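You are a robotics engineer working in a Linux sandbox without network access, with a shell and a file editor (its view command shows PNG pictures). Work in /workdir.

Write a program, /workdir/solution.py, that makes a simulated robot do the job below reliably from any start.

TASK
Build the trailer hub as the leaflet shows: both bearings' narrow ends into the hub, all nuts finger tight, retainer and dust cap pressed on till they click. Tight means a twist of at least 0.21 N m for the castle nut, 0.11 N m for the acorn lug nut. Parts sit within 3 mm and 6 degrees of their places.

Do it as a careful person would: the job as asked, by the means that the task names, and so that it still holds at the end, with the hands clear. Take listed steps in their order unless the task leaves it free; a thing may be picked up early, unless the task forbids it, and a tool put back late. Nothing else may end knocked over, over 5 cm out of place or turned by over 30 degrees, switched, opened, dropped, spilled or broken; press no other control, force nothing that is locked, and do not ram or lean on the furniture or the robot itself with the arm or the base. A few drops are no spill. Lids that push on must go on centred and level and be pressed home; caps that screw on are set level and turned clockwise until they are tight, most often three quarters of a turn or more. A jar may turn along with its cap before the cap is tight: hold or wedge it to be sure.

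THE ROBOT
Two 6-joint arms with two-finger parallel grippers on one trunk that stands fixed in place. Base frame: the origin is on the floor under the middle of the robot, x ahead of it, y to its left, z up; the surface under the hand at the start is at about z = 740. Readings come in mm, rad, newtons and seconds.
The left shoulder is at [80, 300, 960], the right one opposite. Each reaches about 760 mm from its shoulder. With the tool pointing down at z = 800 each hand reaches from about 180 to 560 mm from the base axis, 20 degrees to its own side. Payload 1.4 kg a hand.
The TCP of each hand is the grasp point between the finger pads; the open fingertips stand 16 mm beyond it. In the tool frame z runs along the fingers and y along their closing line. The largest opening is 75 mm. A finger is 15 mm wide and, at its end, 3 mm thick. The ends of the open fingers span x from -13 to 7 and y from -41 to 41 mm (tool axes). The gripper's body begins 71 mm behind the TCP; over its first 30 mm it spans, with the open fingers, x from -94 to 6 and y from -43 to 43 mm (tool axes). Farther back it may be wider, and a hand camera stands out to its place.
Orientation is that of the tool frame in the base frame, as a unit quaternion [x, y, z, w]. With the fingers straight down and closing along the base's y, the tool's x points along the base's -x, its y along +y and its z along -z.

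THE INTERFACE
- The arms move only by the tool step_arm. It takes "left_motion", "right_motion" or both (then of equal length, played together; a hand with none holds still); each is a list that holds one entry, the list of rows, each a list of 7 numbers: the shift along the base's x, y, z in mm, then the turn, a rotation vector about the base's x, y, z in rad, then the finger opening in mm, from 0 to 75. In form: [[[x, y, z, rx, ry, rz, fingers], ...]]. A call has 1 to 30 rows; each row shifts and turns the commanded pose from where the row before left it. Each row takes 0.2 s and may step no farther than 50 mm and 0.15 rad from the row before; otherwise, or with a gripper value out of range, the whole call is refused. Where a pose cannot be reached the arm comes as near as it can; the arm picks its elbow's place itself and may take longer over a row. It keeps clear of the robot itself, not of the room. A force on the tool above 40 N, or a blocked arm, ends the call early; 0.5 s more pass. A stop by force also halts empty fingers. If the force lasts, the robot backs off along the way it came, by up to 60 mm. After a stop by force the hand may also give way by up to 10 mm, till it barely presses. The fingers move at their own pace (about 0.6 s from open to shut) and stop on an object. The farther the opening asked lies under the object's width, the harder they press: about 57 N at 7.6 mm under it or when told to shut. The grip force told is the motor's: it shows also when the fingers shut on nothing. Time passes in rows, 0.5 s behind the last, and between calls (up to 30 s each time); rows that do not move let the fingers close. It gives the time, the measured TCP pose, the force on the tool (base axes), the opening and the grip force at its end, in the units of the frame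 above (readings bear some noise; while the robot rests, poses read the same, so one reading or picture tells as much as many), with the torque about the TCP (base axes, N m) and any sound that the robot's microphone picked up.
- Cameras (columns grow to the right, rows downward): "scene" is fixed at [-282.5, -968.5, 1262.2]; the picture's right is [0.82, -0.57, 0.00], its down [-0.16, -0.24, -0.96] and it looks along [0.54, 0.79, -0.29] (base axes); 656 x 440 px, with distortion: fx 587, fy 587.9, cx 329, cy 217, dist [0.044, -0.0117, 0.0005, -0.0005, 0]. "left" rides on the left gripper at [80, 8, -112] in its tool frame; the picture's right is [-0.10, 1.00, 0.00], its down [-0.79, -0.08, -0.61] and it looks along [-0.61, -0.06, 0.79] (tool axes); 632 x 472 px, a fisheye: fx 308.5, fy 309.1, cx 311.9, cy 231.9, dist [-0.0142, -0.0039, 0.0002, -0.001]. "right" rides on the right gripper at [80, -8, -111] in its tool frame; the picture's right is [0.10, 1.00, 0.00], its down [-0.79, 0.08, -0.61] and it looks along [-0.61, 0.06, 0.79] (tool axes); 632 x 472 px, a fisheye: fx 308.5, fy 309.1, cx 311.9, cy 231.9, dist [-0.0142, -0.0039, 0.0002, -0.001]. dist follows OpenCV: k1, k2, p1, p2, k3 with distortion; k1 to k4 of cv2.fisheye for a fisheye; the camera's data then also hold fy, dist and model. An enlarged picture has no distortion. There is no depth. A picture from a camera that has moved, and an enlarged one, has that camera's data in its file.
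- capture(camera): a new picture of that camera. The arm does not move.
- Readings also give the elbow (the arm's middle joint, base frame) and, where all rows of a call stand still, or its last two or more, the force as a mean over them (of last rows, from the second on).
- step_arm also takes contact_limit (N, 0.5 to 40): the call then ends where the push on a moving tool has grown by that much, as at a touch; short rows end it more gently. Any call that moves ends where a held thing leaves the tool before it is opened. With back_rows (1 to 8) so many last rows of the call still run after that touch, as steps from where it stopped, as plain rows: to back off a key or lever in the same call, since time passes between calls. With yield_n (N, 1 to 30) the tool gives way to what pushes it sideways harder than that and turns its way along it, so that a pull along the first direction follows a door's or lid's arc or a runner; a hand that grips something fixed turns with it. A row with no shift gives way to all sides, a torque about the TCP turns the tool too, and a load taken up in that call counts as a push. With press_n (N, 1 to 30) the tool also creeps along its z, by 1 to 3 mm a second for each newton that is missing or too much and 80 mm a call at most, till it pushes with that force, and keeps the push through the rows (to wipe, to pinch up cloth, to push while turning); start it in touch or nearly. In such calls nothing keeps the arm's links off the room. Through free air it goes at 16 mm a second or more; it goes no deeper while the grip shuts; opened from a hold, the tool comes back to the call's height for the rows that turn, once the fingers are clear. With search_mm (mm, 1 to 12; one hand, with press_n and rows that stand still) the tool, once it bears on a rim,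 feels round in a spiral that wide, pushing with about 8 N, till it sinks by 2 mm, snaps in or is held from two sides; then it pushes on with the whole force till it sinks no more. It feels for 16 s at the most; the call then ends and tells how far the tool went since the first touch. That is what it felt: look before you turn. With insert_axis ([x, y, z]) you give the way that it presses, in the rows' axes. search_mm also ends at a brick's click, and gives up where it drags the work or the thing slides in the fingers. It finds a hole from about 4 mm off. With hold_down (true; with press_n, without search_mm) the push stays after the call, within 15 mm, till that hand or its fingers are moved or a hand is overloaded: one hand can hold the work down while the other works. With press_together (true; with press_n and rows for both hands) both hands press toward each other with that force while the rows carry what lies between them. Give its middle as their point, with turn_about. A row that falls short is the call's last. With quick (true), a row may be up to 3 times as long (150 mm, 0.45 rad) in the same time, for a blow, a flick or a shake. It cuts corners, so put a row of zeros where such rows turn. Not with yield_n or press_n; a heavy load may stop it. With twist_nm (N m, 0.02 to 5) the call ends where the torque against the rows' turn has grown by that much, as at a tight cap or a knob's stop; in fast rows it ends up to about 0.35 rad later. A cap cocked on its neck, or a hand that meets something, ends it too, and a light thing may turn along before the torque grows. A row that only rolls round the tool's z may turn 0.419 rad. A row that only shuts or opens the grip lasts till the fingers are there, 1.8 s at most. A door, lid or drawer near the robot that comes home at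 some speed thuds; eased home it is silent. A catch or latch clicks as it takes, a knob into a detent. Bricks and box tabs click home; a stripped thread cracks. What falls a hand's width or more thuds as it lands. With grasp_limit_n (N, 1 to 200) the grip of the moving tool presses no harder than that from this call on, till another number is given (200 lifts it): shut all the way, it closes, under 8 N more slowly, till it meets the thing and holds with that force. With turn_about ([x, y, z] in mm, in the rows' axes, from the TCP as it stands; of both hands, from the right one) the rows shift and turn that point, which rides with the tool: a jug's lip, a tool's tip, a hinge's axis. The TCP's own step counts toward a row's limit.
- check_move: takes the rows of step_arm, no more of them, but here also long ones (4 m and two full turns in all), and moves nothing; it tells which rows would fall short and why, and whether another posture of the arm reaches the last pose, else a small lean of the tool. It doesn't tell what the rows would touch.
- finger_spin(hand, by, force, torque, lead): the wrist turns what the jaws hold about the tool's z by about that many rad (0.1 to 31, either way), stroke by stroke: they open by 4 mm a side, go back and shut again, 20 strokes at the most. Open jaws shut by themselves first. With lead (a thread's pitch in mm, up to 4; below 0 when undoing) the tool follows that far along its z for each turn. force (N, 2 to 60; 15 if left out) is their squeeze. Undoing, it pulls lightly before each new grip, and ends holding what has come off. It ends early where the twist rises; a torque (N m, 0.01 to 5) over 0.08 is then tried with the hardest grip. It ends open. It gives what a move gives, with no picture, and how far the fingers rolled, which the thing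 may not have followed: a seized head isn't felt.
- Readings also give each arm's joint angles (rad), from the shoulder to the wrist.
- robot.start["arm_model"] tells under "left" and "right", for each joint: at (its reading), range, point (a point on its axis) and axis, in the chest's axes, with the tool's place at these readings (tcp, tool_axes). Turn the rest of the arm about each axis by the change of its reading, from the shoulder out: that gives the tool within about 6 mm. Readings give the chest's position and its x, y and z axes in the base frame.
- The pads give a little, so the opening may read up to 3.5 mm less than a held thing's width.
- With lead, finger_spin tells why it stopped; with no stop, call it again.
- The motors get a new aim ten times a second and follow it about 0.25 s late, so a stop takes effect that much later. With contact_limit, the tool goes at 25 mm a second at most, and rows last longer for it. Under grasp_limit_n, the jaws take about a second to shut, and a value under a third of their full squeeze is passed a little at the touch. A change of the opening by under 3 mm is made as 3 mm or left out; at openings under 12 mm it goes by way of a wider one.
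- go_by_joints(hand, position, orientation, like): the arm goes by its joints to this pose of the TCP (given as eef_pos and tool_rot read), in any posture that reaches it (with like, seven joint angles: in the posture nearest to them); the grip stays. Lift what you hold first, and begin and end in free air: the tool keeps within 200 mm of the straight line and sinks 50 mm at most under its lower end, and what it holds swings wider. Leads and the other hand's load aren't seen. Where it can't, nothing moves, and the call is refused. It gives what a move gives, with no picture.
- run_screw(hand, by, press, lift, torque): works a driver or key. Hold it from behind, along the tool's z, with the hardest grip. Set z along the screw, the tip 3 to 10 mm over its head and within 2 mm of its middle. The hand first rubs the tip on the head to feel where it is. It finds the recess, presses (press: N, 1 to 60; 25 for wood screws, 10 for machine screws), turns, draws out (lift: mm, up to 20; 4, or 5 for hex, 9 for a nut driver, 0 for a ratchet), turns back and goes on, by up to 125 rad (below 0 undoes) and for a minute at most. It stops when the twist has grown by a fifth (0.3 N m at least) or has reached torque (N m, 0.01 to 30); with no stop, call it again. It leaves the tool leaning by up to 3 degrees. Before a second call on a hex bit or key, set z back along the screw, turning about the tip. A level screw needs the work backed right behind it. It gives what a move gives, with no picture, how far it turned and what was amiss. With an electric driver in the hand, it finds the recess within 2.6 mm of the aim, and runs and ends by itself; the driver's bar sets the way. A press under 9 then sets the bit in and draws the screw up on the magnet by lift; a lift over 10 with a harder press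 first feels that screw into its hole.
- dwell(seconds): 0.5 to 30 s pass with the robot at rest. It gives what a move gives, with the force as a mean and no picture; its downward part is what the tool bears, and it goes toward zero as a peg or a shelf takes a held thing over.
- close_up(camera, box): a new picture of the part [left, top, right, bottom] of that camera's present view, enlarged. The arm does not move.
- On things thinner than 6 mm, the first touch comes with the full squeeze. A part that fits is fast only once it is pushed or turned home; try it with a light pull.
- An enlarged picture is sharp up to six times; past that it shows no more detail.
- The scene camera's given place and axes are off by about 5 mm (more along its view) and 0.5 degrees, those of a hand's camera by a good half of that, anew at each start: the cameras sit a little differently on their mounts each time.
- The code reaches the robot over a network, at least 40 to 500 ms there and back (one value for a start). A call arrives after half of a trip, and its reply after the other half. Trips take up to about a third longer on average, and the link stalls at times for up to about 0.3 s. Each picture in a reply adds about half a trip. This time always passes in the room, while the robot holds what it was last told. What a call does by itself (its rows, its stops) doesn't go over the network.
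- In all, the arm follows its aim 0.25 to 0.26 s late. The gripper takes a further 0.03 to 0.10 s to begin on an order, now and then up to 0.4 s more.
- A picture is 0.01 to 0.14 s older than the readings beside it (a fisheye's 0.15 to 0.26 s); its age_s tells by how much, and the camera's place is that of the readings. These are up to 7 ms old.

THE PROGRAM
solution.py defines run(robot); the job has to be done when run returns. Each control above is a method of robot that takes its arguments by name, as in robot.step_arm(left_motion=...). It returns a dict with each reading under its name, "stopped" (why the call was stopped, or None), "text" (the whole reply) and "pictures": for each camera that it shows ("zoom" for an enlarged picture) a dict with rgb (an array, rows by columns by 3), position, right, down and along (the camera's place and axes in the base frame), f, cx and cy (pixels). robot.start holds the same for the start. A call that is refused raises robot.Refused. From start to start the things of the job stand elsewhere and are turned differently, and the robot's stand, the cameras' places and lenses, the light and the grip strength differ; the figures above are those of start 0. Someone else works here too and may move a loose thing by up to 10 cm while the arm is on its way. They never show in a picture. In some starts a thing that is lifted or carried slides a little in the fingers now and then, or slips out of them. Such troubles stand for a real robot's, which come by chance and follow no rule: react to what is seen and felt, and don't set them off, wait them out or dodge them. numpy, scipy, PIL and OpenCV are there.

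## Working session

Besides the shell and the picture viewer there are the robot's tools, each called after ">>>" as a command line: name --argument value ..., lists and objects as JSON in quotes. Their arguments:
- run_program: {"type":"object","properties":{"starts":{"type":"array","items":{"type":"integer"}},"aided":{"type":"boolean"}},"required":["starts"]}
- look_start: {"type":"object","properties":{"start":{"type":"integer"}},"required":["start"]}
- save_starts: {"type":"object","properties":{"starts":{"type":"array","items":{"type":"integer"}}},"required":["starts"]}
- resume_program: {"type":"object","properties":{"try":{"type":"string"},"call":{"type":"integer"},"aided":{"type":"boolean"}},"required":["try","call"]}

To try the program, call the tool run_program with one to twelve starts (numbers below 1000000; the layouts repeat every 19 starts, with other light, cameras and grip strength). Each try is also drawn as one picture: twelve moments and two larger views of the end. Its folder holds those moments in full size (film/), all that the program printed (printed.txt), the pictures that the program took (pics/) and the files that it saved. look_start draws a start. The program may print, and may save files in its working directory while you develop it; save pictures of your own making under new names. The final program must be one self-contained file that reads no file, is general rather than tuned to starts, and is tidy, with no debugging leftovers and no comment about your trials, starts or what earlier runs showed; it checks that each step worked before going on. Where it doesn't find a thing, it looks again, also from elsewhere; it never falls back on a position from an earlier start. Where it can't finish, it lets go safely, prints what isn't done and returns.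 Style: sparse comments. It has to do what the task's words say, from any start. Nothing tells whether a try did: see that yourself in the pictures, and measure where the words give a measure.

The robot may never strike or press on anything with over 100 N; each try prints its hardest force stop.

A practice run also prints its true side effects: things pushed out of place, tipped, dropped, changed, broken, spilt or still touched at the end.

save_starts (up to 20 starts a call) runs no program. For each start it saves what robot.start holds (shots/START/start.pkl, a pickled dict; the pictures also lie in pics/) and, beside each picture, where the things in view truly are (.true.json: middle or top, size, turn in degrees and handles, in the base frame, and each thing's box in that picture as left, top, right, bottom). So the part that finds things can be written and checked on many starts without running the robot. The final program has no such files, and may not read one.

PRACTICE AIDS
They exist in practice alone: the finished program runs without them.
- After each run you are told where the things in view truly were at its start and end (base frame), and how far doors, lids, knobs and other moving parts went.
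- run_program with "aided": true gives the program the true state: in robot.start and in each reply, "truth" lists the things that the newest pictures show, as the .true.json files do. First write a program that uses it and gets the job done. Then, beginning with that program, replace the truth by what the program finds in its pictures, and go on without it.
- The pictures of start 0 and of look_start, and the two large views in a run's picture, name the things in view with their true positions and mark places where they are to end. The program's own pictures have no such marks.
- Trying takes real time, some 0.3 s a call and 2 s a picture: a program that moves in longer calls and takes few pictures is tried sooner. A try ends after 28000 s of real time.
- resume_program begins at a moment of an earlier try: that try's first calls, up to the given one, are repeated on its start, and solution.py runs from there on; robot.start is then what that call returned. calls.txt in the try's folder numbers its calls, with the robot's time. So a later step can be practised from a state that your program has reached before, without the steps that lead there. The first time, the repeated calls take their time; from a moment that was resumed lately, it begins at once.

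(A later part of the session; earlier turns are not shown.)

```bash
cd /workdir; cat src/8_fit*
```

```text
# ---------------------------------------------------------------- putting the parts on

class Step:
    """How a part goes on, in heights of its lower face: where it meets a rim, is let go and ends."""

    def __init__(self, kind, mouth, low, seat, lean=12, over=164.0, twist=0.0, pitch=0.0, stud=None):
        self.kind, self.mouth, self.low, self.seat = kind, mouth, low, seat
        self.lean, self.over, self.twist, self.pitch, self.stud = lean, over, twist, pitch, stud
        self.thing = None


def leaflet():
    return [Step(seal, 67.8, 58.5, 57.4, lean=-15), Step(inner, 130.9, 80, 67.8), Step(hub, None, 59, 57.5, over=167),
            Step(outer, 130.9, 125.8, 117.7), Step(washer, 149.3, 139, 132.2),
            Step(castle, 149.3, 144.5, 135, twist=0.38, pitch=1.5),
            Step(retainer, 151.3, 142, 138.3, over=168), Step(cap, 132.5, 129.7, 128.5, over=168),
            *(Step(lug, 128, 119, 109.6, over=150, twist=0.25, pitch=1.27, stud=stud) for stud in (1, 3, 0, 2, 4))]


GAP = 3.0
SIXTH = np.pi / 3
HEADINGS = np.arange(36) * 10 * DEGREE
Wrench = collections.namedtuple("Wrench", "hold gape first span")


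def runs(free):
    """For each of a ring of places, how many free ones follow it downward and upward."""
    twice = np.r_[free, free].astype(int)
    count = lambda row: int(np.cumprod(row[1:len(free)]).sum())
    return [(count(twice[i + len(free)::-1]), count(twice[i:])) for i in range(len(free))]


def eased(arc):
    """The angles of a brisk turn that starts and ends softly."""
    rows = np.arange(int(abs(arc) / 0.28) + 3)
    pace = np.minimum(rows, rows[::-1]).clip(None, 2) + 1
    return arc * np.cumsum(pace) / pace.sum()


class Assembly(Handling):
    def base(self, step, hub_pose=None):
        """The pose, at the table's level, of the axis that a step's part goes on."""
        if step.kind is not lug and hub_pose is None:
            return self.stand.pose
        offset = STUDS[step.stud] * [1, 1, 0] if step.kind is lug else np.zeros(3)
        return (hub_pose or self.hub.pose) @ Pose(offset - 57.5 * Z)

    def sight(self, hand, step, picture):
        """The step's axis as a picture shows it."""
        others = self.screens(hand) + [(t.kind.shape, t.pose) for t in self.mounted if t is not self.hub]
        if not self.hub:
            ray = unit(self.stand.centre - picture.pose.p)
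            pose, score = locate(picture, stand, [self.stand.pose.shifted(ray * d) for d in (0, -6, 6)], 8, (8, 0.04), others)
            log('  stand', pose and pose @ (130 * Z) - self.stand.pose @ (130 * Z))  #dev
            if score < 0.3:
                raise Trouble("cannot make out the stand")
            self.sightings.append((hand, hand.read, self.stand, hand.pose.inv @ pose))
            return pose
        others = [(STAND[4:5], self.stand.pose)] + others[:2 if hand.held else 1] + [
            (t.kind.shape, t.pose) for t in self.mounted if t.kind in (castle, retainer, cap, lug)]
        ray = unit(self.hub.centre - picture.pose.p)
        pose, score = locate(picture, hub, [self.hub.pose.shifted(ray * d) for d in (0, -5, 5)], 8, (6, 0.04), others)
        if score < 0.65:
            pose, score = locate(picture, hub, hub.spins(self.hub.pose), 12, (6, 0.04), others, tries=4)
        if score < 0.4:
            raise Trouble("cannot make out the hub")
        pose = hub.nearest(pose, self.hub.pose)
        spun = about(2, bearing_of(pose.R[:, 0]) - bearing_of(self.hub.pose.R[:, 0]))
        log('  hub', pose @ (90 * Z) - self.hub.pose @ (90 * Z), 'tilt', angle(pose.axis, Z) / DEGREE, 'spun', rotvec(spun)[2] / DEGREE, score)  #dev
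        for thing in self.mounted:
            if thing.kind in (hub, lug):
                thing.pose = thing.pose.turned(spun, self.stand.pose.p)
        return self.base(step, pose)

    def view_of_work(self, hand, step):
        spots = [(self.hub.pose @ (55 * Z), 85) if self.hub else (self.stand.pose @ ((step.mouth or 70) * 0.6 * Z), 100)]
        if hand.held:
            spots.append((hand.part @ (step.kind.middle * Z), step.kind.span + 10))
        return hand.look(*spots)

    def headings(self, hand, step, hold, heights, opening, margin=0.8):
        """The postures, at some heights, that hold a part on its axis at each heading, and which of them are free."""
        base, hold = Pose(self.base(step).p), self.squared(hold)
        tools = [[base @ Pose(h * Z, about(2, heading)) @ hold.inv for h in heights] for heading in HEADINGS]
        postures = np.array([[inverse(hand.side, tool) for tool in column] for column in tools])
        free = ease(postures).min(1) > 0.04
        if free.any():
            rooms = self.room(hand, postures[free].reshape(-1, 6), opening, laden=False)
            free[free] = rooms.reshape(-1, len(heights)).min(1) > margin
        return postures, free

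    def behind_cap(self, point, eye):
        return any(CAP[0].hides(t.pose.inv @ [point], t.pose.inv @ eye)[0] for t in self.mounted if t.kind is cap)

    def approach(self, hand, step, hold, margin=0.8):
        """The best (cost, tool pose) from which to bring a part down, held so."""
        heights = step.over, (step.over + step.low) / 2, step.low
        postures, free = self.headings(hand, step, hold, heights, step.kind.width + 6, margin)
        options = []
        for q, ok, (down, up) in zip(postures, free, runs(free)):
            eye = forward(hand.side, q[-1]) @ hand.mount.p
            if ok and not (step.kind is lug and self.behind_cap(self.base(step) @ (129 * Z), eye)):
                tool, cost = forward(hand.side, q[0]), comfort(q) + 0.3 * max(0, 3 - min(down, up))
                if step.kind is hub:
                    # A stud that points away from the shoulder would be hard to reach.
                    cost += 0.6 * math.cos(5 * (bearing_of((tool @ hold).R[:, 0]) - bearing_of(tool.p - shoulder(hand.side))))
                options.append((cost, tool))
        return min(options, key=lambda option: option[0]) if options else None

    def mountable(self, step, most):
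        """A function that lists, for a thing, the left hand's grasps with which it can go on."""
        @functools.lru_cache(None)
        def cost_of(lean):
            if not -50 <= lean <= most or (step.kind is hub and not 0 <= lean <= 25):
                return None
            R = tool_axes(0, lean * DEGREE)
            found = self.approach(self.left, step, Pose(max(step.kind.pinch, 7) * Z - R @ PINCH, R).inv)
            return found and found[0] + abs(lean - step.lean) / 16

        return lambda thing: [grasp._replace(cost=grasp.cost + cost_of(lean_of(grasp.tool.inv @ thing.pose)))
                              for grasp in self.grasps(self.left, thing, lambda lean: cost_of(lean) is not None)]

    def align(self, hand, step, height, aside=0.0, tolerance=0.9):
        """Bring the held part level and on its axis, as far over a height as the shoulder will then lower it."""
        for attempt in range(5):
            picture = self.view_of_work(hand, step)
            self.feel(hand, picture)
            part, target = hand.part, self.sight(hand, step, picture)
            place = target @ (height * Z) - GAP * hand.drift(hand.hold.p)[:3] + aside * unit(hand.pose.R[:, 0] * [1, 1, 0])
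            miss, tilt = part.p - place, angle(part.axis, target.axis)
            log('  align', miss, tilt / DEGREE); import devtools; devtools.compare(hand, step, target)  #dev
            if np.linalg.norm(miss[:2]) < tolerance + 0.15 * attempt and abs(miss[2]) < 2 and tilt < 1.8 * DEGREE:
                break
            goal = Pose(place, swing(part.axis, target.axis) @ part.R) @ hand.hold.inv
            if np.linalg.norm(miss) > 3 or tilt > 2 * DEGREE:
                hand.line(goal, step=10)
            hand.settle(goal, hand.hold.p, rounds=3)
        return target

    @staticmethod
    def height(hand, target):
        return (target.inv @ hand.part.p)[2]

    def wriggle(self, hand, wobble):
        """Turn the held part to and fro and round a small spiral, bearing on it lightly, so that it finds its way."""
        start, pivot = hand.pose, hand.part.p
        phases = np.linspace(0, 1, 17)[1:]
        for extent in (0.4, 0.25, 0.12, 0.0):
            poses = [start.turned(about(2, -extent * math.sin(2 * np.pi * t)), pivot)
                     .shifted(wobble * math.sin(np.pi * t) * np.array([math.cos(12 * t), math.sin(12 * t), 0])) for t in phases]
            postures = np.array([inverse(hand.side, pose) for pose in poses])
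            rooms = self.room(hand, np.vstack([hand.q, postures]), hand.width, laden=False)
            if ease(postures).min() > -0.02 and rooms.min() > min(rooms[0], 3) - wobble - 0.5:
                break
        hand.follow(postures, rest=1, force=-4 * Z)

    def sink(self, hand, target, height, stride):
        """Lower the held part along its axis toward a height; tells how high it is then."""
        catches = 0
        for _ in range(40):
            before = self.height(hand, target)
            depth = min(stride, before - height + 1.5)
            if before < height + 0.5 or catches > 2:
                break
            if stride < 5:
                hand.dip(depth, hand.hold.p)
            else:
                hand.line(Pose(target @ ((before - depth) * Z), hand.part.R) @ hand.hold.inv, step=6, rest=1)
            log('  sink', target.inv @ hand.part.p, hand.force)  #dev
            if before - self.height(hand, target) < 0.4 * depth:
                catches += 1
                self.wriggle(hand, 1.2 * catches)
                log('  wriggled', target.inv @ hand.part.p, hand.force)  #dev
        reached = self.height(hand, target)
        hand.relax()
        return reached

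    def enter(self, hand, step):
        """Feed the held part in past its rim; where it will not go, try a little to either side."""
        depth = min(6.0, step.mouth - step.low)
        for aside in (0, -1.6, 1.6, -3, 3):
            target = self.align(hand, step, step.mouth, aside)
            hand.dip(self.height(hand, target) - step.mouth + 1, hand.hold.p)
            self.sink(hand, target, step.mouth - depth, 3.5)
            picture = self.view_of_work(hand, step)
            self.feel(hand, picture)
            target = self.sight(hand, step, picture)
            height = self.height_seen(hand.part, step.kind, target, picture)
            log('  entered', target.inv @ hand.part.p, 'height', height, 'tilt', angle(hand.part.axis, target.axis) / DEGREE); import devtools; devtools.compare(hand, step, target)  #dev
            if height < step.mouth - 0.6 * depth and angle(hand.part.axis, target.axis) < 8 * DEGREE:
                return target
            hand.line(hand.pose.shifted((step.mouth + GAP + 1 - min(height, step.mouth)) * Z), step=4)
        raise Trouble("the " + step.kind.name + " will not go on")

    @staticmethod
    def height_seen(pose, kind, target, picture, size=0.3):
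        """The height of a part on an axis, by its line of sight more than by its apparent size."""
        centre, ray = target.inv @ (pose @ (kind.middle * Z)), unit(pose.p - picture.pose.p) @ target.R
        slide = -(centre[:2] @ ray[:2]) / (ray[:2] @ ray[:2] + size)
        return centre[2] + slide * ray[2] - kind.middle

    def bring_on(self, step):
        hand = self.left
        plan = self.approach(hand, step, hand.hold) or self.approach(hand, step, hand.hold, -1.5)
        if not plan:
            raise Trouble("held badly")
        self.travel(hand, plan[1])
        if step.kind is hub:
            self.feel(hand, hand.look((hand.part @ (50 * Z), 90)))
            target = self.stand.pose
            goal = Pose(target @ (155 * Z), swing(hand.part.axis, Z) @ hand.part.R) @ hand.hold.inv
            hand.line(goal, step=8)
            hand.settle(goal, hand.hold.p, rounds=3)
        else:
            top = 151.5 if step.kind is cap else 149.3
            if step.kind is not lug and step.mouth < top - 5:
                target = self.align(hand, step, top, tolerance=2.2)
                if self.sink(hand, target, step.mouth + GAP + 3, 16) > step.mouth + GAP + 8:
                    raise Trouble("caught on the spindle")
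            target = self.enter(hand, step)
        if step.low < (step.mouth or 200) - 7:
            height = self.sink(hand, target, step.low, 14 if step.kind in (hub, inner) else 3.5)
            if height > step.low + 4.5 and step.kind in (hub, seal):
                raise Trouble("caught on the spindle")

    def wrench(self, step):
        """The hold on a nut with which the hand can turn it farthest, and the heading to start from."""
        best = None
        for play, lean in itertools.product((15, 10), np.arange(-10, 41, 5)):
            R, gape = tool_axes(0, lean * DEGREE), step.kind.width + play
            hold = Pose((24 if step.kind is lug else 9) * Z - R @ PINCH, R).inv
            postures, free = self.headings(self.left, step, hold, (step.seat, step.seat + 7), gape)
            for i, (down, _) in enumerate(runs(free)):
                worth = min(down, 19) + play / 2 - abs(lean - 10) / 8 - comfort(postures[i]) - comfort(postures[i - down])
                worth -= 8 * (down < 7)
                if free[i] and down >= 4 and (not best or worth > best[0]):
                    best = worth, Wrench(hold, gape, HEADINGS[i], min(down, 19) * 10 * DEGREE)
        if not best:
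            raise Trouble("no room to turn the " + step.kind.name)
        log('  wrench', lean_of(best[1].hold), best[1].gape, best[1].first / DEGREE, best[1].span / DEGREE)  #dev
        return best[1]

    @staticmethod
    def twist(hand, step, angles, **options):
        """Turn the fingers clockwise about a nut's axis, down its thread; tells whether the nut stopped them."""
        start, pivot = hand.pose, hand.part.p
        postures = [inverse(hand.side, start.turned(about(2, -a), pivot).shifted(-a * step.pitch / 2 / np.pi * Z)) for a in angles]
        try:
            hand.follow(postures, force=-1.5 * Z, **options)
        except Trouble as trouble:
            if "torque" not in str(trouble) and "left the tool" not in str(trouble):
                raise
            return True
        return False

    def stroke(self, hand, step, arc):
        """Turn a nut on with a light grip; tells whether it may have come tight."""
        # Ending between two flats, the jaws stand wider if the nut has stayed behind.
        arc = max(0.26, min(arc, (arc - 0.26) // SIXTH * SIXTH + SIXTH - 0.26))
        hand.opening = step.kind.width - 5.5
        pivot, before = hand.part.p, hand.part  #dev
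        stopped = self.twist(hand, step, eased(arc), wait=2, rest=1, quick=True, twist_nm=0.2)
        log('  stroke', arc / DEGREE, (-rotvec(hand.part.R @ before.R.T)[2] / DEGREE + 30) % 360 - 30, stopped, 'w', hand.width, 'drift', hand.part.p - pivot, hand.torque(hand.part.p)[2]); import devtools; devtools.tell(hand, step.kind.name, above=830)  #dev
        return stopped or abs(hand.width - step.kind.width + 0.7) > 0.9 or hand.torque(hand.part.p)[2] > 0.17

    def tighten(self, hand, step):
        """Turn a nut on, little by little, with the full grip; tells whether it withstands the step's twist."""
        hand.grip(step.kind.width - 9)
        start, pivot, narrowest = hand.pose, hand.part.p, hand.width
        for arc in (0.12, 0.24, 0.36, 0.48):
            turned = -rotvec(hand.pose.R @ start.R.T)[2]
            self.twist(hand, step, [arc - turned], rest=3)
            torque, narrowest = hand.torque(pivot)[2], min(narrowest, hand.width)
            log('  tighten', arc, -rotvec(hand.pose.R @ start.R.T)[2], 'w', hand.width, 'torque', torque, hand.force); import devtools; devtools.tell(hand, step.kind.name, above=830)  #dev
            if not self.grasped(hand, step.kind) or (turned > 0.05 and torque < 0.13):
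                break
            if torque > step.twist or (torque > 0.17 and hand.width > narrowest + 1):
                return True
        return False

    def start_thread(self, step):
        """Give a nut that has just been put on as much of a turn as there is room for."""
        hand = self.left
        hand.hold = self.squared(hand.hold)
        free = self.headings(hand, step, hand.hold, (step.low,), step.kind.width + 8)[1]
        room = runs(free)[round(bearing_of(hand.part.R[:, 0]) / DEGREE / 10) % 36][0]
        if room > 2 and abs(lean_of(hand.hold)) < 30:
            self.twist(hand, step, np.arange(1, min(room - 2, 12) + 1) * 8 * DEGREE, rest=1, twist_nm=0.2)

    def regrip(self, nut, wrench, near, look):
        """Bring the open fingers round a nut's flats, as far back as they may go; tells by how much they fall short."""
        hand, slack = self.left, max(0.1, SIXTH - wrench.span + 0.2)
        hand.opening = wrench.gape

        def goal(short):
            return Pose(nut.pose.p, about(2, wrench.first - max(-0.1, short))) @ wrench.hold.inv

        short = (wrench.first - bearing_of(nut.pose.R[:, 0]) + slack) % SIXTH - slack
        if near:
            back = (wrench.first - bearing_of((hand.pose @ wrench.hold).R[:, 0]) + 0.5) % (2 * np.pi) - 0.5 - max(-0.1, short)
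            hand.follow([inverse(hand.side, goal(short).turned(about(2, a - back), nut.pose.p)) for a in eased(back)],
                        wait=2, quick=True)
        else:
            self.travel(hand, max((goal(short).shifted(h * Z) for h in (20, 13, 6)), key=lambda pose: ease(inverse(hand.side, pose)) > 0))
        for attempt in range(5):
            if look:
                seen = self.see(hand, nut, 8, others=[(t.kind.shape, t.pose) for t in self.mounted if t.kind is cap])
                nut.pose = Pose(seen.p, about(2, bearing_of(seen.R[:, 0])))
                short += wrapped(6 * (wrench.first - bearing_of(seen.R[:, 0]) - short)) / 6
                short += SIXTH * (short < -slack - 0.1) - SIXTH * (short > wrench.span - 0.1)
            miss = (hand.pose @ wrench.hold).inv @ goal(short) @ wrench.hold
            turned, room = abs(bearing_of(miss.R[:, 0])), 2.8 + attempt / 2
            log('  regrip', miss.p, bearing_of(miss.R[:, 0]) / DEGREE, 'look' * bool(look), 'short', short / DEGREE)  #dev
            if (abs(miss.p) < (room, min(room, (wrench.gape - nut.kind.width) / 2 - 1.5), room - 0.3)).all() and turned < 0.15:
                hand.hold = hand.pose.inv @ Pose(nut.pose.p, (hand.pose @ wrench.hold).R)
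                return max(-0.1, short)
            look = np.linalg.norm(miss.p) > 8 or turned > 0.3
            if look or turned > 0.12:
                hand.line(goal(short), step=8)
            hand.settle(goal(short), weights=(0.6, 0.6, 0.6), rounds=2)
        raise Trouble("cannot get a grip on the " + nut.kind.name)

    def screw(self, step, nut):
        """Run a nut down, stroke by stroke, till it withstands the step's twist."""
        hand, wrench = self.left, self.wrench(step)
        stiff, total = False, 0.0
        for count in itertools.count():
            short = self.regrip(nut, wrench, count > 0, stiff or count % 3 == 0)
            if stiff and self.tighten(hand, step):
                hand.grip(wrench.gape)
                return self.withdraw(hand, 30)
            stiff = hand.torque(nut.pose.p)[2] > 0.17 if stiff else self.stroke(hand, step, wrench.span - short)
            heading = bearing_of(hand.part.R[:, 0])
            turned = (wrench.first - short - heading + 0.5) % (2 * np.pi) - 0.5
            nut.pose = Pose(nut.pose.p - turned * step.pitch / 2 / np.pi * Z, about(2, heading))
            total += max(turned, 0.5)
            if total > 20 * np.pi:
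                raise Trouble("the " + nut.kind.name + " does not come tight")

    def press_home(self, step):
        """Press on a part with the fingertips till it clicks."""
        hand, tip = self.left, np.array([2.0, 0, 16])
        top = step.seat + step.kind.height
        options = [self.approach(hand, Step(step.kind, None, top + 3, 0, over=top + 20), Pose(-R @ tip, R).inv)
                   for R in (tool_axes(0, lean * DEGREE) for lean in (0, 10, 20, 30))]
        if not any(options):
            raise Trouble("no room to press the " + step.kind.name)
        tool = min(((plan[0] + 0.5 * k, plan[1]) for k, plan in enumerate(options) if plan), key=lambda plan: plan[0])[1]
        hand.opening = 25.0 if step.kind is retainer else 13.0
        self.travel(hand, tool)
        target = self.sight(hand, step, self.view_of_work(hand, step))
        goal = Pose(target @ (top * Z) - 5 * hand.drift(tip)[:3] - tool.R @ tip, tool.R)
        hand.line(goal, step=8)
        hand.settle(goal, tip, rounds=3)
        self.touch_down(hand, tip, 10)
        with contextlib.suppress(Trouble):
            for force in itertools.takewhile(lambda _: not hand.clicked, (10, 18, 25, 31, 37, 43, 49)):
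                hand.push(force, tip)
                log('  push', force, target.inv @ (hand.pose @ tip), hand.force, hand.clicked)  #dev
        hand.relax()
        hand.line(hand.pose.shifted(25 * Z), step=10)
```

```bash
cd /workdir; cat src/9_run* src/6_job* src/5_room*
```

```text
# ---------------------------------------------------------------- the job

MISHAPS = (Trouble, ArithmeticError, LookupError, ValueError, cv2.error)


class Job(Assembly):
    def __init__(self, robot):
        super().__init__(robot)
        self.steps = leaflet()

    def candidates(self, kind):
        """The loose things of a kind; for want of one bearing, the other is taken as lying upside down."""
        if kind in self.lacking() and (kind is not lug or all(t.kind is not lug for t in self.things)):
            self.survey()
        bearings = [t for t in self.things if t.kind in (inner, outer)]
        if kind in (inner, outer) and bearings and all(t.kind is not kind for t in bearings):
            bearings[-1].kind, bearings[-1].pose = kind, bearings[-1].pose @ Pose(kind.height * Z, about(0, np.pi))
        things = [t for t in self.things if t.kind is kind]
        if not things:
            raise Trouble("cannot find the " + kind.name)
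        return things

    def shift(self, things, worth):
        """Move the first of some things that can be got at or else one that hems them in."""
        def apart(other):
            return min(np.linalg.norm(other.centre - thing.centre) for thing in things) - other.kind.span

        for thing in things + [t for t in sorted(self.things, key=apart) if t not in things and apart(t) < 110]:
            with contextlib.suppress(Blocked):
                return self.restage(thing, worth if thing in things else self.handiness)
        raise Blocked("cannot get at the " + things[0].kind.name)

    def clear_round_spindle(self):
        """Take away what would be hard to reach once the hub is on."""
        for _ in range(2):
            self.mounted += [Thing(hub, self.stand.pose @ Pose(57.5 * Z)), Thing(cap, self.stand.pose @ Pose(128.5 * Z))]
            near = [t for t in self.things if t.kind is not hub for apart in [np.linalg.norm((t.centre - self.stand.centre)[:2])]
                    if apart < 100 or (apart < 220 and all(len(self.grasps(hand, t)) < 6 for hand in self.hands))]
            del self.mounted[-2:]
            for thing in near:
                with contextlib.suppress(Blocked):
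                    self.restage(thing, self.handiness)

    def fetch(self, step):
        """Get a step's part into the left hand, held so that it can go on."""
        direct, anyhow = self.mountable(step, 50 if step.kind is lug else 37), self.mountable(step, 50)

        def worth(thing):
            options = direct(thing)
            return cheapest(options).cost if options else 9 + self.handiness(thing)

        for moves in range(6):
            things = sorted(self.candidates(step.kind), key=lambda t: worth(t) + self.random.uniform(0, 3 * self.setbacks))
            for choices in (direct, anyhow)[:1 + (moves > 1 or self.setbacks > 0)]:
                if choices(things[0]):
                    return self.take(self.left, things[0], choices)
            self.shift(things, worth)
        raise Trouble("cannot get the " + step.kind.name + " ready")

    def spot(self, step, least):
        """The pose on its axis in which a step's part shows from here, if it does."""
        hand, kind = self.left, step.kind
        picture = hand.look((self.base(step) @ (110 * Z), 100 if kind is not lug else 130))
        if kind is hub:
            target, others = self.stand.pose, self.screens(hand) + [(STAND[4:5], self.stand.pose)]
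        else:
            try:
                target = self.sight(hand, step, picture)
            except Trouble:
                return None
            shift = target @ self.base(step).inv
            others = self.screens(hand) + [(STAND[4:5], shift @ self.stand.pose)] * (kind not in (cap, lug)) + [
                (t.kind.shape, shift @ t.pose) for t in self.mounted if t.kind is (cap if kind is lug else hub)]
        heights = np.arange(step.seat, (step.mouth or 100) + 6, 7)
        guesses = [pose for h in heights for pose in kind.spins(target @ Pose(h * Z))]
        pose, score = locate(picture, kind, guesses, 9, (4, 0.06), others, tries=5)
        if score > least:
            seen, ray = target.inv @ pose, unit(pose.p - picture.pose.p) @ target.R
            height = seen.p[2] if kind is hub else self.height_seen(pose, kind, target, picture, 0.1)
            log('  inspect', kind.name, 'height', height, 'seat', step.seat, seen.p, 'tilt', angle(seen.axis, Z) / DEGREE, score)  #dev
            return self.base(step) @ seen.shifted(ray * (height - seen.p[2]) / ray[2])

    def sits(self, step, pose, highest):
        """Whether a part lies level on its axis, below a height."""
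        seen = self.base(step).inv @ pose
        return seen.p[2] < highest and angle(seen.axis, Z) < 8 * DEGREE and np.linalg.norm(seen.p[:2]) < (9 if step.kind is hub else 4)

    def inspect(self, step, highest, least=0.4):
        """The pose of a step's part, or None; what looks amiss from here is looked at from elsewhere too."""
        hand, poses = self.left, []
        for variant in range(4):
            if variant or np.linalg.norm(hand.pose.p - self.base(step) @ (step.over * Z)) > 70:
                self.face(hand, step, variant)
            poses += filter(None, [self.spot(step, least)])
            if len(poses) > 1 or (poses and self.sits(step, poses[0], highest)):
                break
        return poses[-1] if poses else None

    def face(self, hand, step, variant):
        """Bring the camera to where it has a step's place in clear view."""
        point = self.base(step) @ ((step.seat + 10) * Z)
        ahead = bearing_of(point - shoulder(hand.side)) + (0, -0.6, 0.6, 0)[variant]
        views = itertools.product(range(190, 320, 25), range(20, 56, 5), np.arange(-8, 9) * 0.25)
        for far, slant, aside in sorted(views, key=lambda v: v[0] / 8 + abs(v[1] - 40) + 20 * abs(v[2])):
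            pose = self.viewpoint(hand, point, far, slant * DEGREE, ahead + aside)
            if self.usable(hand, pose) and not (step.kind is lug and self.behind_cap(point, pose @ hand.mount.p)):
                hand.opening = 75.0
                return self.travel(hand, pose)
        raise Trouble("no view of the " + step.kind.name)

    def judge(self, step, aim, highest):
        """Tell whether a part has come down to a height; if it is askew, or above another, it counts as loose again."""
        pose = self.inspect(step, aim)
        thing, self.started = self.started, None
        if pose is None:
            raise Missing(thing)
        thing.pose = pose
        if not self.sits(step, pose, highest):
            self.things.append(thing)
            raise Trouble("the " + step.kind.name + " sits askew")
        self.started = thing
        return self.sits(step, pose, aim)

    def fit(self, step):
        """Take a step on from wherever it stands, and check it."""
        hand, kind, clicks = self.left, step.kind, step.kind in (retainer, cap)
        if not self.started:
            if kind is hub and not hand.held:
                self.clear_round_spindle()
                self.calibrate(hand)
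            if not hand.held:
                self.fetch(step)
            hand.clicked &= not clicks
            self.bring_on(step)
            if step.twist:
                self.start_thread(step)
            self.started = hand.held
            self.things.remove(self.started)
            # The fingers that hold the outer bearing have little room in the hub's mouth.
            self.let_go(hand, 30, 2 if kind is outer else 9)
        thing, highest = self.started, step.low + 4 if step.twist or clicks else step.seat + 3.5
        self.judge(step, highest, highest)
        if step.twist:
            self.screw(step, thing)
        if clicks and not hand.clicked:
            self.press_home(step)
        if (step.twist or clicks) and not self.judge(step, step.seat + 2.5, highest):
            hand.clicked &= not clicks
            raise Trouble("the " + kind.name + " is not home")
        if clicks and not hand.clicked and self.setbacks < 2:
            raise Trouble("the " + kind.name + " has not clicked")
        thing.pose = Pose(self.base(step) @ (step.seat * Z), about(2, bearing_of(thing.pose.R[:, 0])))
        self.mounted.append(thing)
        step.thing, self.started, self.hub = thing, None, thing if kind is hub else self.hub
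        hand.clicked |= clicks

    def recover(self, step, trouble):
        """Get clear, and find out anew where things are."""
        lost = [(trouble.thing, trouble.thing.centre)] if isinstance(trouble, Missing) else []

        def check(hand):
            hand.call("dwell", seconds=0.5)
            if hand.held and not self.grasped(hand, hand.held.kind):
                lost.append((hand.held, hand.pose.p))
                hand.held = None

        for hand in self.hands:
            if hand.held or hand.pose.p[2] < TABLE + 175:
                check(hand)
                if not hand.held and hand.opening < hand.width:
                    hand.grip(hand.width + 10)
                with contextlib.suppress(Trouble):
                    self.withdraw(hand, 30)
                check(hand)
        for hand in self.hands:
            if hand.held:
                with contextlib.suppress(Trouble):
                    self.feel(hand, hand.look((hand.part @ (hand.held.kind.middle * Z), hand.held.kind.span + 25)))
                if hand is self.right or hand.held.kind is not step.kind or self.setbacks % 2 == 0 or "badly" in str(trouble):
                    self.set_down(hand)
        for thing, point in lost:
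            self.things = [t for t in self.things if t is not thing]
            if thing.kind is step.kind and np.linalg.norm((point - self.base(step).p)[:2]) < 45 and self.inspect(step, 200, 0.55):
                self.started = thing
            else:
                self.started = None if thing is self.started else self.started
                self.survey(first=[point])

    def set_down(self, hand):
        hand.held.pose = hand.part
        self.put(hand, self.rests(hand.held, self.handiness))

    def persist(self, step):
        trouble = None
        for self.setbacks in range(12):
            try:
                if trouble:
                    self.recover(step, trouble)
                return self.fit(step)
            except MISHAPS as again:
                trouble = again
                import traceback; log('TROUBLE', step.kind.name, self.setbacks, repr(trouble), [f.name for f in traceback.extract_tb(again.__traceback__)][1:]); self.checkpoint('trouble')  #dev
        raise trouble

    def build(self):
        for hand in self.hands:
            hand.anchor()
            hand.line(hand.pose.shifted([0, 0, 950 - hand.pose.p[2]]))
        for last in (False, False, True):
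            try:
                self.get_bearings()
                break
            except MISHAPS:
                import traceback; log('TROUBLE bearings', traceback.format_exc())  #dev
                if last:
                    raise
        self.survey()
        self.checkpoint('surveyed')  #dev
        self.assemble()

    def undone(self):
        return [step for step in self.steps if not step.thing]

    def assemble(self):
        capping = next(step for step in self.steps if step.kind is cap)
        for _ in range(2 * len(self.steps)):
            if not self.undone():
                return
            log('STEP', len(self.mounted), self.undone()[0].kind.name)  #dev
            self.persist(self.undone()[0])
            if capping.thing and not self.left.clicked:
                self.started, capping.thing = capping.thing, None
                self.mounted.remove(self.started)
            self.checkpoint('step%d' % (len(self.mounted) - 1))  #dev

    def checkpoint(self, name):  #dev
        pass  #dev

    def leave(self):
        """Set down what is held and draw both hands back."""
        for hand in self.hands:
            with contextlib.suppress(*MISHAPS):
                if hand.held:
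                    self.withdraw(hand)
                    self.set_down(hand)
        for hand in self.hands:
            with contextlib.suppress(*MISHAPS):
                self.make_way(hand)


def run(robot):
    job = Job(robot)
    try:
        job.build()
    except MISHAPS as mishap:
        print("Stopped:", mishap)
    job.leave()
    if job.undone():
        print("Not fitted:", ", ".join(step.kind.name for step in job.undone()))
# ---------------------------------------------------------------- the workplace

class Bench:
    """What is known of the table, and the moves that go by it."""

    def __init__(self, robot):
        self.left, self.right = self.hands = Hand(robot, "left"), Hand(robot, "right")
        self.things, self.mounted, self.sightings = [], [], []
        self.stand = self.board = self.hub = self.started = self.mat = None
        self.debug = []  #dev
        self.fixtures = [solid([0, 0, 0], 0, TABLE, (2000, 2000)), solid([0, 0, 0], 0, 860, (174, 440)),
                         solid([0, 0, 0], 70, 1600), solid([60, 300, 0], 75, 1060), solid([60, -300, 0], 75, 1060)]
        self.unknown = [solid([500, 150, 0], 0, 900, (300, 560)), solid([760, 150, 0], 0, 1010, (90, 700))]
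        self.random, self.setbacks = np.random.default_rng(0), 0
        import devtools; devtools.D.clock = lambda: max(h.reply['time_s'] for h in self.hands)  #dev

    def solids(self, hand, skip=(), planning=True):
        """What a hand has to keep clear of; in a plan, the other arm has made way."""
        other = self.right if hand is self.left else self.left
        bulk = np.array([(0, 0, -10, 50), (-44, 0, -85, 75), (-44, 0, -166, 45), (70, 0, -111, 30)])
        balls = arm_balls(other.side, PARKED if planning else other.q, bulk)[0]
        things = [t for t in (*self.things, *self.mounted, self.stand, self.board, None if planning else self.started)
                  if t and t not in skip and t is not hand.held]
        return (self.fixtures + self.unknown + [s for thing in things for s in thing.solids()]
                + [solid(ball[:3] - ball[3] * Z, ball[3], 2 * ball[3]) for ball in balls])

    def room(self, hand, postures, opening=None, skip=(), laden=True, planning=True):
        tool = gripper_balls(hand.side, max(hand.opening, hand.width) if opening is None else opening)
        if laden and hand.held:
            tool = np.vstack([tool, part_balls(hand.held.kind, hand.hold)])
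        balls, solids = arm_balls(hand.side, postures, tool), np.array(self.solids(hand, skip, planning))
        low, high = (balls[..., :3] - balls[..., 3:]).min((0, 1)), (balls[..., :3] + balls[..., 3:]).max((0, 1))
        size = (np.hypot(solids[:, 4], solids[:, 5]) + solids[:, 6] + 40)[:, None]
        near = ((solids[:, :2] + size > low[:2]) & (solids[:, :2] - size < high[:2])).all(1) & (solids[:, 8] > low[2] - 40)
        near[0] = True
        return gaps(balls, solids[near]).clip(None, 40)

    def travel(self, hand, goal):
        """Go to a pose by a way that keeps well clear of everything."""
        hand.local = np.zeros(6)
        start, end = hand.q, inverse(hand.side, goal)
        ends = self.room(hand, [start, end], planning=False) - 2
        best = None
        for attempt in range(600):
            corners = [start, *(self.detour(hand, *way, attempt).clip(*EASY) for way in ((start, end), (end, start))), end]
            path = sweep(corners if attempt else [start, end])
            if (best is None or len(path) < len(best)) and ease(path).min() > min(0, ease(start), ease(end)) - 0.01:
                tips, slope = frames(hand.side, path)[-1][0], 0.2 / (1 + attempt / 150)
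                need = np.minimum(*(min(e, 12) + slope * np.linalg.norm(tips - p, axis=1)
                                    for e, p in zip(ends, (hand.pose.p, goal.p)))).clip(None, 10 + 100 * slope)
                if (self.room(hand, path, planning=False) >= need).all():
                    best, last = path, min(attempt * 2, attempt + 10, 599) if best is None else last
            if best is not None and attempt >= last:
                log('  travel', hand.name, goal.p, 'attempts', attempt, 'n', len(best))  #dev
                hand.anchor()
                stride = 1 if hand.held and hand.held.kind is hub else 2
                return hand.follow(best[::-stride][::-1])
        raise Trouble("no free way")

    def detour(self, hand, q, other, boldness):
        """A posture to pass on leaving one for another: raised, or drawn back along the tool."""
        chance, size = self.random, min(1 + boldness / 20, 6)
        if boldness % 2:
            lift = [0, -0.15, -0.1, 0.25, 0, 0] * chance.uniform(0, size, 6) + chance.normal(0, min(boldness / 500, 0.3), 6)
            return q + chance.uniform(0, 0.35) * (other - q) + lift
        pose = forward(hand.side, q)
        way = chance.uniform() * Z - chance.uniform() * pose.axis + chance.normal(0, size / 12, 3)
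        return inverse(hand.side, pose.shifted(unit(way) * chance.uniform(10, 30) * size))

    def make_way(self, hand):
        """Draw the other arm back and to its side."""
        other = self.right if hand is self.left else self.left
        parked = forward(other.side, PARKED)
        if np.linalg.norm(other.pose.p - parked.p) > 40:
            self.travel(other, parked)

    def ground(self, point, rib=True):
        """The height of the table, the board, its rib or the stand's plate under a point."""
        for thing, middle, half, height in ((rib and self.board, (85, 10), (9, 13), 18), (self.board, 0, (130, 120), 10),
                                            (self.stand, 0, (60, 75), 10)):
            if thing and (abs((thing.pose.inv @ point)[:2] - middle) < half).all():
                return TABLE + height
        return TABLE

    def uneven(self, point, radius):
        """Whether a thing at a point may lean on an edge, a peg or a screw."""
        bumps = [thing.pose @ [x, y, 0] for thing, places in ((self.board, PEGS), (self.stand, rectangle(49.3, 64.3))) if thing
                 for x, y in places]
        return (any(self.ground(point + [x, y, 0]) != self.ground(point) for x, y in polygon(radius + 5, 16))
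                or any(np.linalg.norm((bump - point)[:2]) < radius + 9 for bump in bumps))

# ---------------------------------------------------------------- things and free room

class Kind:
    def __init__(self, name, shape, radius, height, width=None, pinch=6.0, sides=0, grain=0.25, gain=1.0, weight=0.0):
        self.name, self.shape, self.radius, self.height = name, shape, radius, height
        self.width, self.pinch, self.sides, self.grain, self.gain = width or 2 * radius, pinch, sides, grain, gain
        self.middle, self.span, self.weight = height / 2, math.hypot(radius, height / 2), weight

    def spins(self, pose):
        """The poses that look different when the thing is turned about its axis."""
        return [pose @ Pose(R=about(2, a)) for a in (np.arange(6) * np.pi / 3 / self.sides if self.sides else [0.0])]

    def nearest(self, pose, like):
        """Of the poses that look the same, the one most like another."""
        if not self.sides:
            return Pose(pose.p, swing(like.axis, pose.axis) @ like.R)
        return max((pose @ Pose(R=about(2, 2 * np.pi * k / self.sides)) for k in range(self.sides)),
                   key=lambda same: same.R[:, 0] @ like.R[:, 0])

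    def posed(self, centre, axis, spin=0.0):
        """The pose with this middle and axis; unspun, its y is level."""
        R = about(2, bearing_of(axis)) @ about(1, angle(axis, Z)) @ about(2, spin)
        return Pose(centre - self.middle * R[:, 2], R)

    def rise(self, axis):
        """How high the middle lies over the lowest point."""
        return self.middle * abs(axis[2]) + min(self.radius, self.width / 2 + 0.3) * math.hypot(*axis[:2])


def upended(shape, height):
    return [Lathe(np.vstack([piece.a, piece.b[-1:]])[::-1] * [1, -1] + [0, height], faint=(5, 6, 7))
            for piece in shape]


seal = Kind("grease seal", SEAL, 25, 9.6)
inner = Kind("inner bearing", BEARING, 21.4, 14.6)
outer = Kind("outer bearing", upended(BEARING, 14.6), 21.4, 14.6, pinch=14.5)
hub = Kind("hub", HUB, 72, 75, width=57.8, pinch=63, sides=5, grain=0.45, weight=7)
washer = Kind("washer", WASHER, 18.5, 2.9, pinch=3)
castle = Kind("castle nut", CASTLE, 16.5, 16.2, width=28.6, pinch=8, sides=6, grain=0.2)
retainer = Kind("retainer", RETAINER, 19.9, 14.6, pinch=10)
cap = Kind("dust cap", CAP, 27.5, 36, width=49, pinch=20)
lug = Kind("lug nut", LUG, 11, 34.7, width=19.1, pinch=20, sides=6, grain=0.2, gain=1.8)
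stand = Kind("stand", STAND, 96, 149.3, sides=2, grain=0.5)
board = Kind("board", BOARD, 177, 18, sides=1, grain=1.0)


class Thing:
    def __init__(self, kind, pose):
        self.kind, self.pose, self.evidence = kind, pose, 999.0

    @property
    def centre(self):
        return self.pose @ (self.kind.middle * Z)

    def solids(self):
        kind, axis, p, yaw = self.kind, self.pose.axis, self.pose.p, bearing_of(self.pose.R[:, 0])
        if kind is stand:
            return [solid(p, 0, 10, (60, 75), yaw), solid(p, 0, 52, (24, 24), yaw), solid(p + 44 * Z, 0, 7, (39, 39), yaw),
                    solid(p, 23.2, 58), solid(p, 19.1, 68), solid(p, 12.5, 131), solid(p, 9.4, 149.3),
                    *(solid(self.pose @ [x, y, 0], 6, 15) for x, y in rectangle(49.3, 64.3))]
        if kind is board:
            return [solid(p, 0, 10, (130, 120), yaw), solid(self.pose @ [85, 10, 0], 0, 18, (5, 13), yaw),
                    *(solid(self.pose @ [x, y, 0], 6, 18) for x, y in PEGS)]
        if kind is hub and axis[2] > 0.97:
            return [solid(p, 29, 75), solid(p + 44 * Z, 72, 9), *(solid(top - 18 * Z, 6.5, 18) for top in self.pose @ STUDS)]
        level, rise = math.hypot(*axis[:2]), kind.rise(axis)
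        if level > 0.8:
            return [solid(self.centre - rise * Z, 0, 2 * rise, (kind.middle, kind.radius), bearing_of(axis))]
        radius = kind.width / 2 if kind is cap and self.pose.p[2] > TABLE + 100 else kind.radius
        return [solid(self.centre - rise * Z, radius + kind.middle * level / 2, 2 * rise)]


def solid(foot, radius, height, half=(0, 0), yaw=0.0):
    """An upright box with rounded corners."""
    return [*foot[:2], math.cos(yaw), math.sin(yaw), *half, radius, foot[2], foot[2] + height]


def gaps(balls, solids):
    """The least room between each set of balls (x, y, z, radius) and the solids or the table."""
    x, y, z, radius = np.moveaxis(balls[..., None].astype(np.float32), -2, 0)
    cx, cy, c, s, a, b, r, z0, z1 = np.array(solids, np.float32).T
    u, v = abs((x - cx) * c + (y - cy) * s) - a, abs((y - cy) * c - (x - cx) * s) - b
    out = np.hypot(u.clip(0), v.clip(0)) + np.maximum(u, v).clip(None, 0) - r
    over = np.maximum(z0 - z, z - z1)
    distance = np.hypot(out.clip(0), over.clip(0)) + np.maximum(out, over).clip(None, 0)
    return (distance - radius).min((-1, -2))


def gripper_balls(side, opening):
    rows = ((14.8, -5.5, 3, 1.5), (8, -10, 3, 2.2), (0, -16, 4, 2.9), (-12, -25, 4, 4.5), (-27, -37, 4, 6.5),
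            (-45, -58, 4, 8.5), (-62, -84, 5, 10))
    return np.array([(x, way * (opening / 2 + r), z, r) for z, back, n, r in rows
                     for x in np.linspace(back, 7.3 - r, n) for way in (1, -1)]
                    + [(x, y, -70, 9) for x in np.linspace(-85, -2, 6) for y in np.linspace(-34, 34, 7)]
                    + [(-44, 0, -112, 34), (-44, 0, -166, 42), (80, 8 * side, -111, 19)]
                    + [(x, 4 * side, -111, 8) for x in (5, 25, 45)])


def part_balls(kind, hold):
    rings = [(29, 0), (29, 30), (72, 48), (50, 48)] if kind is hub else [(kind.radius, 0), (kind.radius, kind.height)]
    points = [(x, y, z) for radius, z in rings for x, y in polygon(radius, 14 if kind is hub else 8)]
    return np.c_[hold @ (points + [(0, 0, 0)]), np.zeros(len(points) + 1)]


def arm_balls(side, postures, tool):
    chain = frames(side, np.atleast_2d(postures))
    (elbow, _), (wrist, _), (p, R) = chain[2], chain[3], chain[-1]
    forearm = elbow[:, None] + np.linspace(0, 1, 6)[:, None] * (wrist - elbow)[:, None]
    points = np.concatenate([p[:, None] + tool[:, :3] @ R.transpose(0, 2, 1), forearm], 1)
    return np.dstack([points, np.tile(np.r_[tool[:, 3], [45] * 6], (len(points), 1))])


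def sweep(corners, step=0.05):
    """Postures along straight joint moves from corner to corner."""
    return np.vstack([np.linspace(a, b, int(abs((b - a) * [2, 2, 2, 1, 1, 1]).max() / step) + 2)[1:]
                      for a, b in zip(corners, corners[1:])])
```

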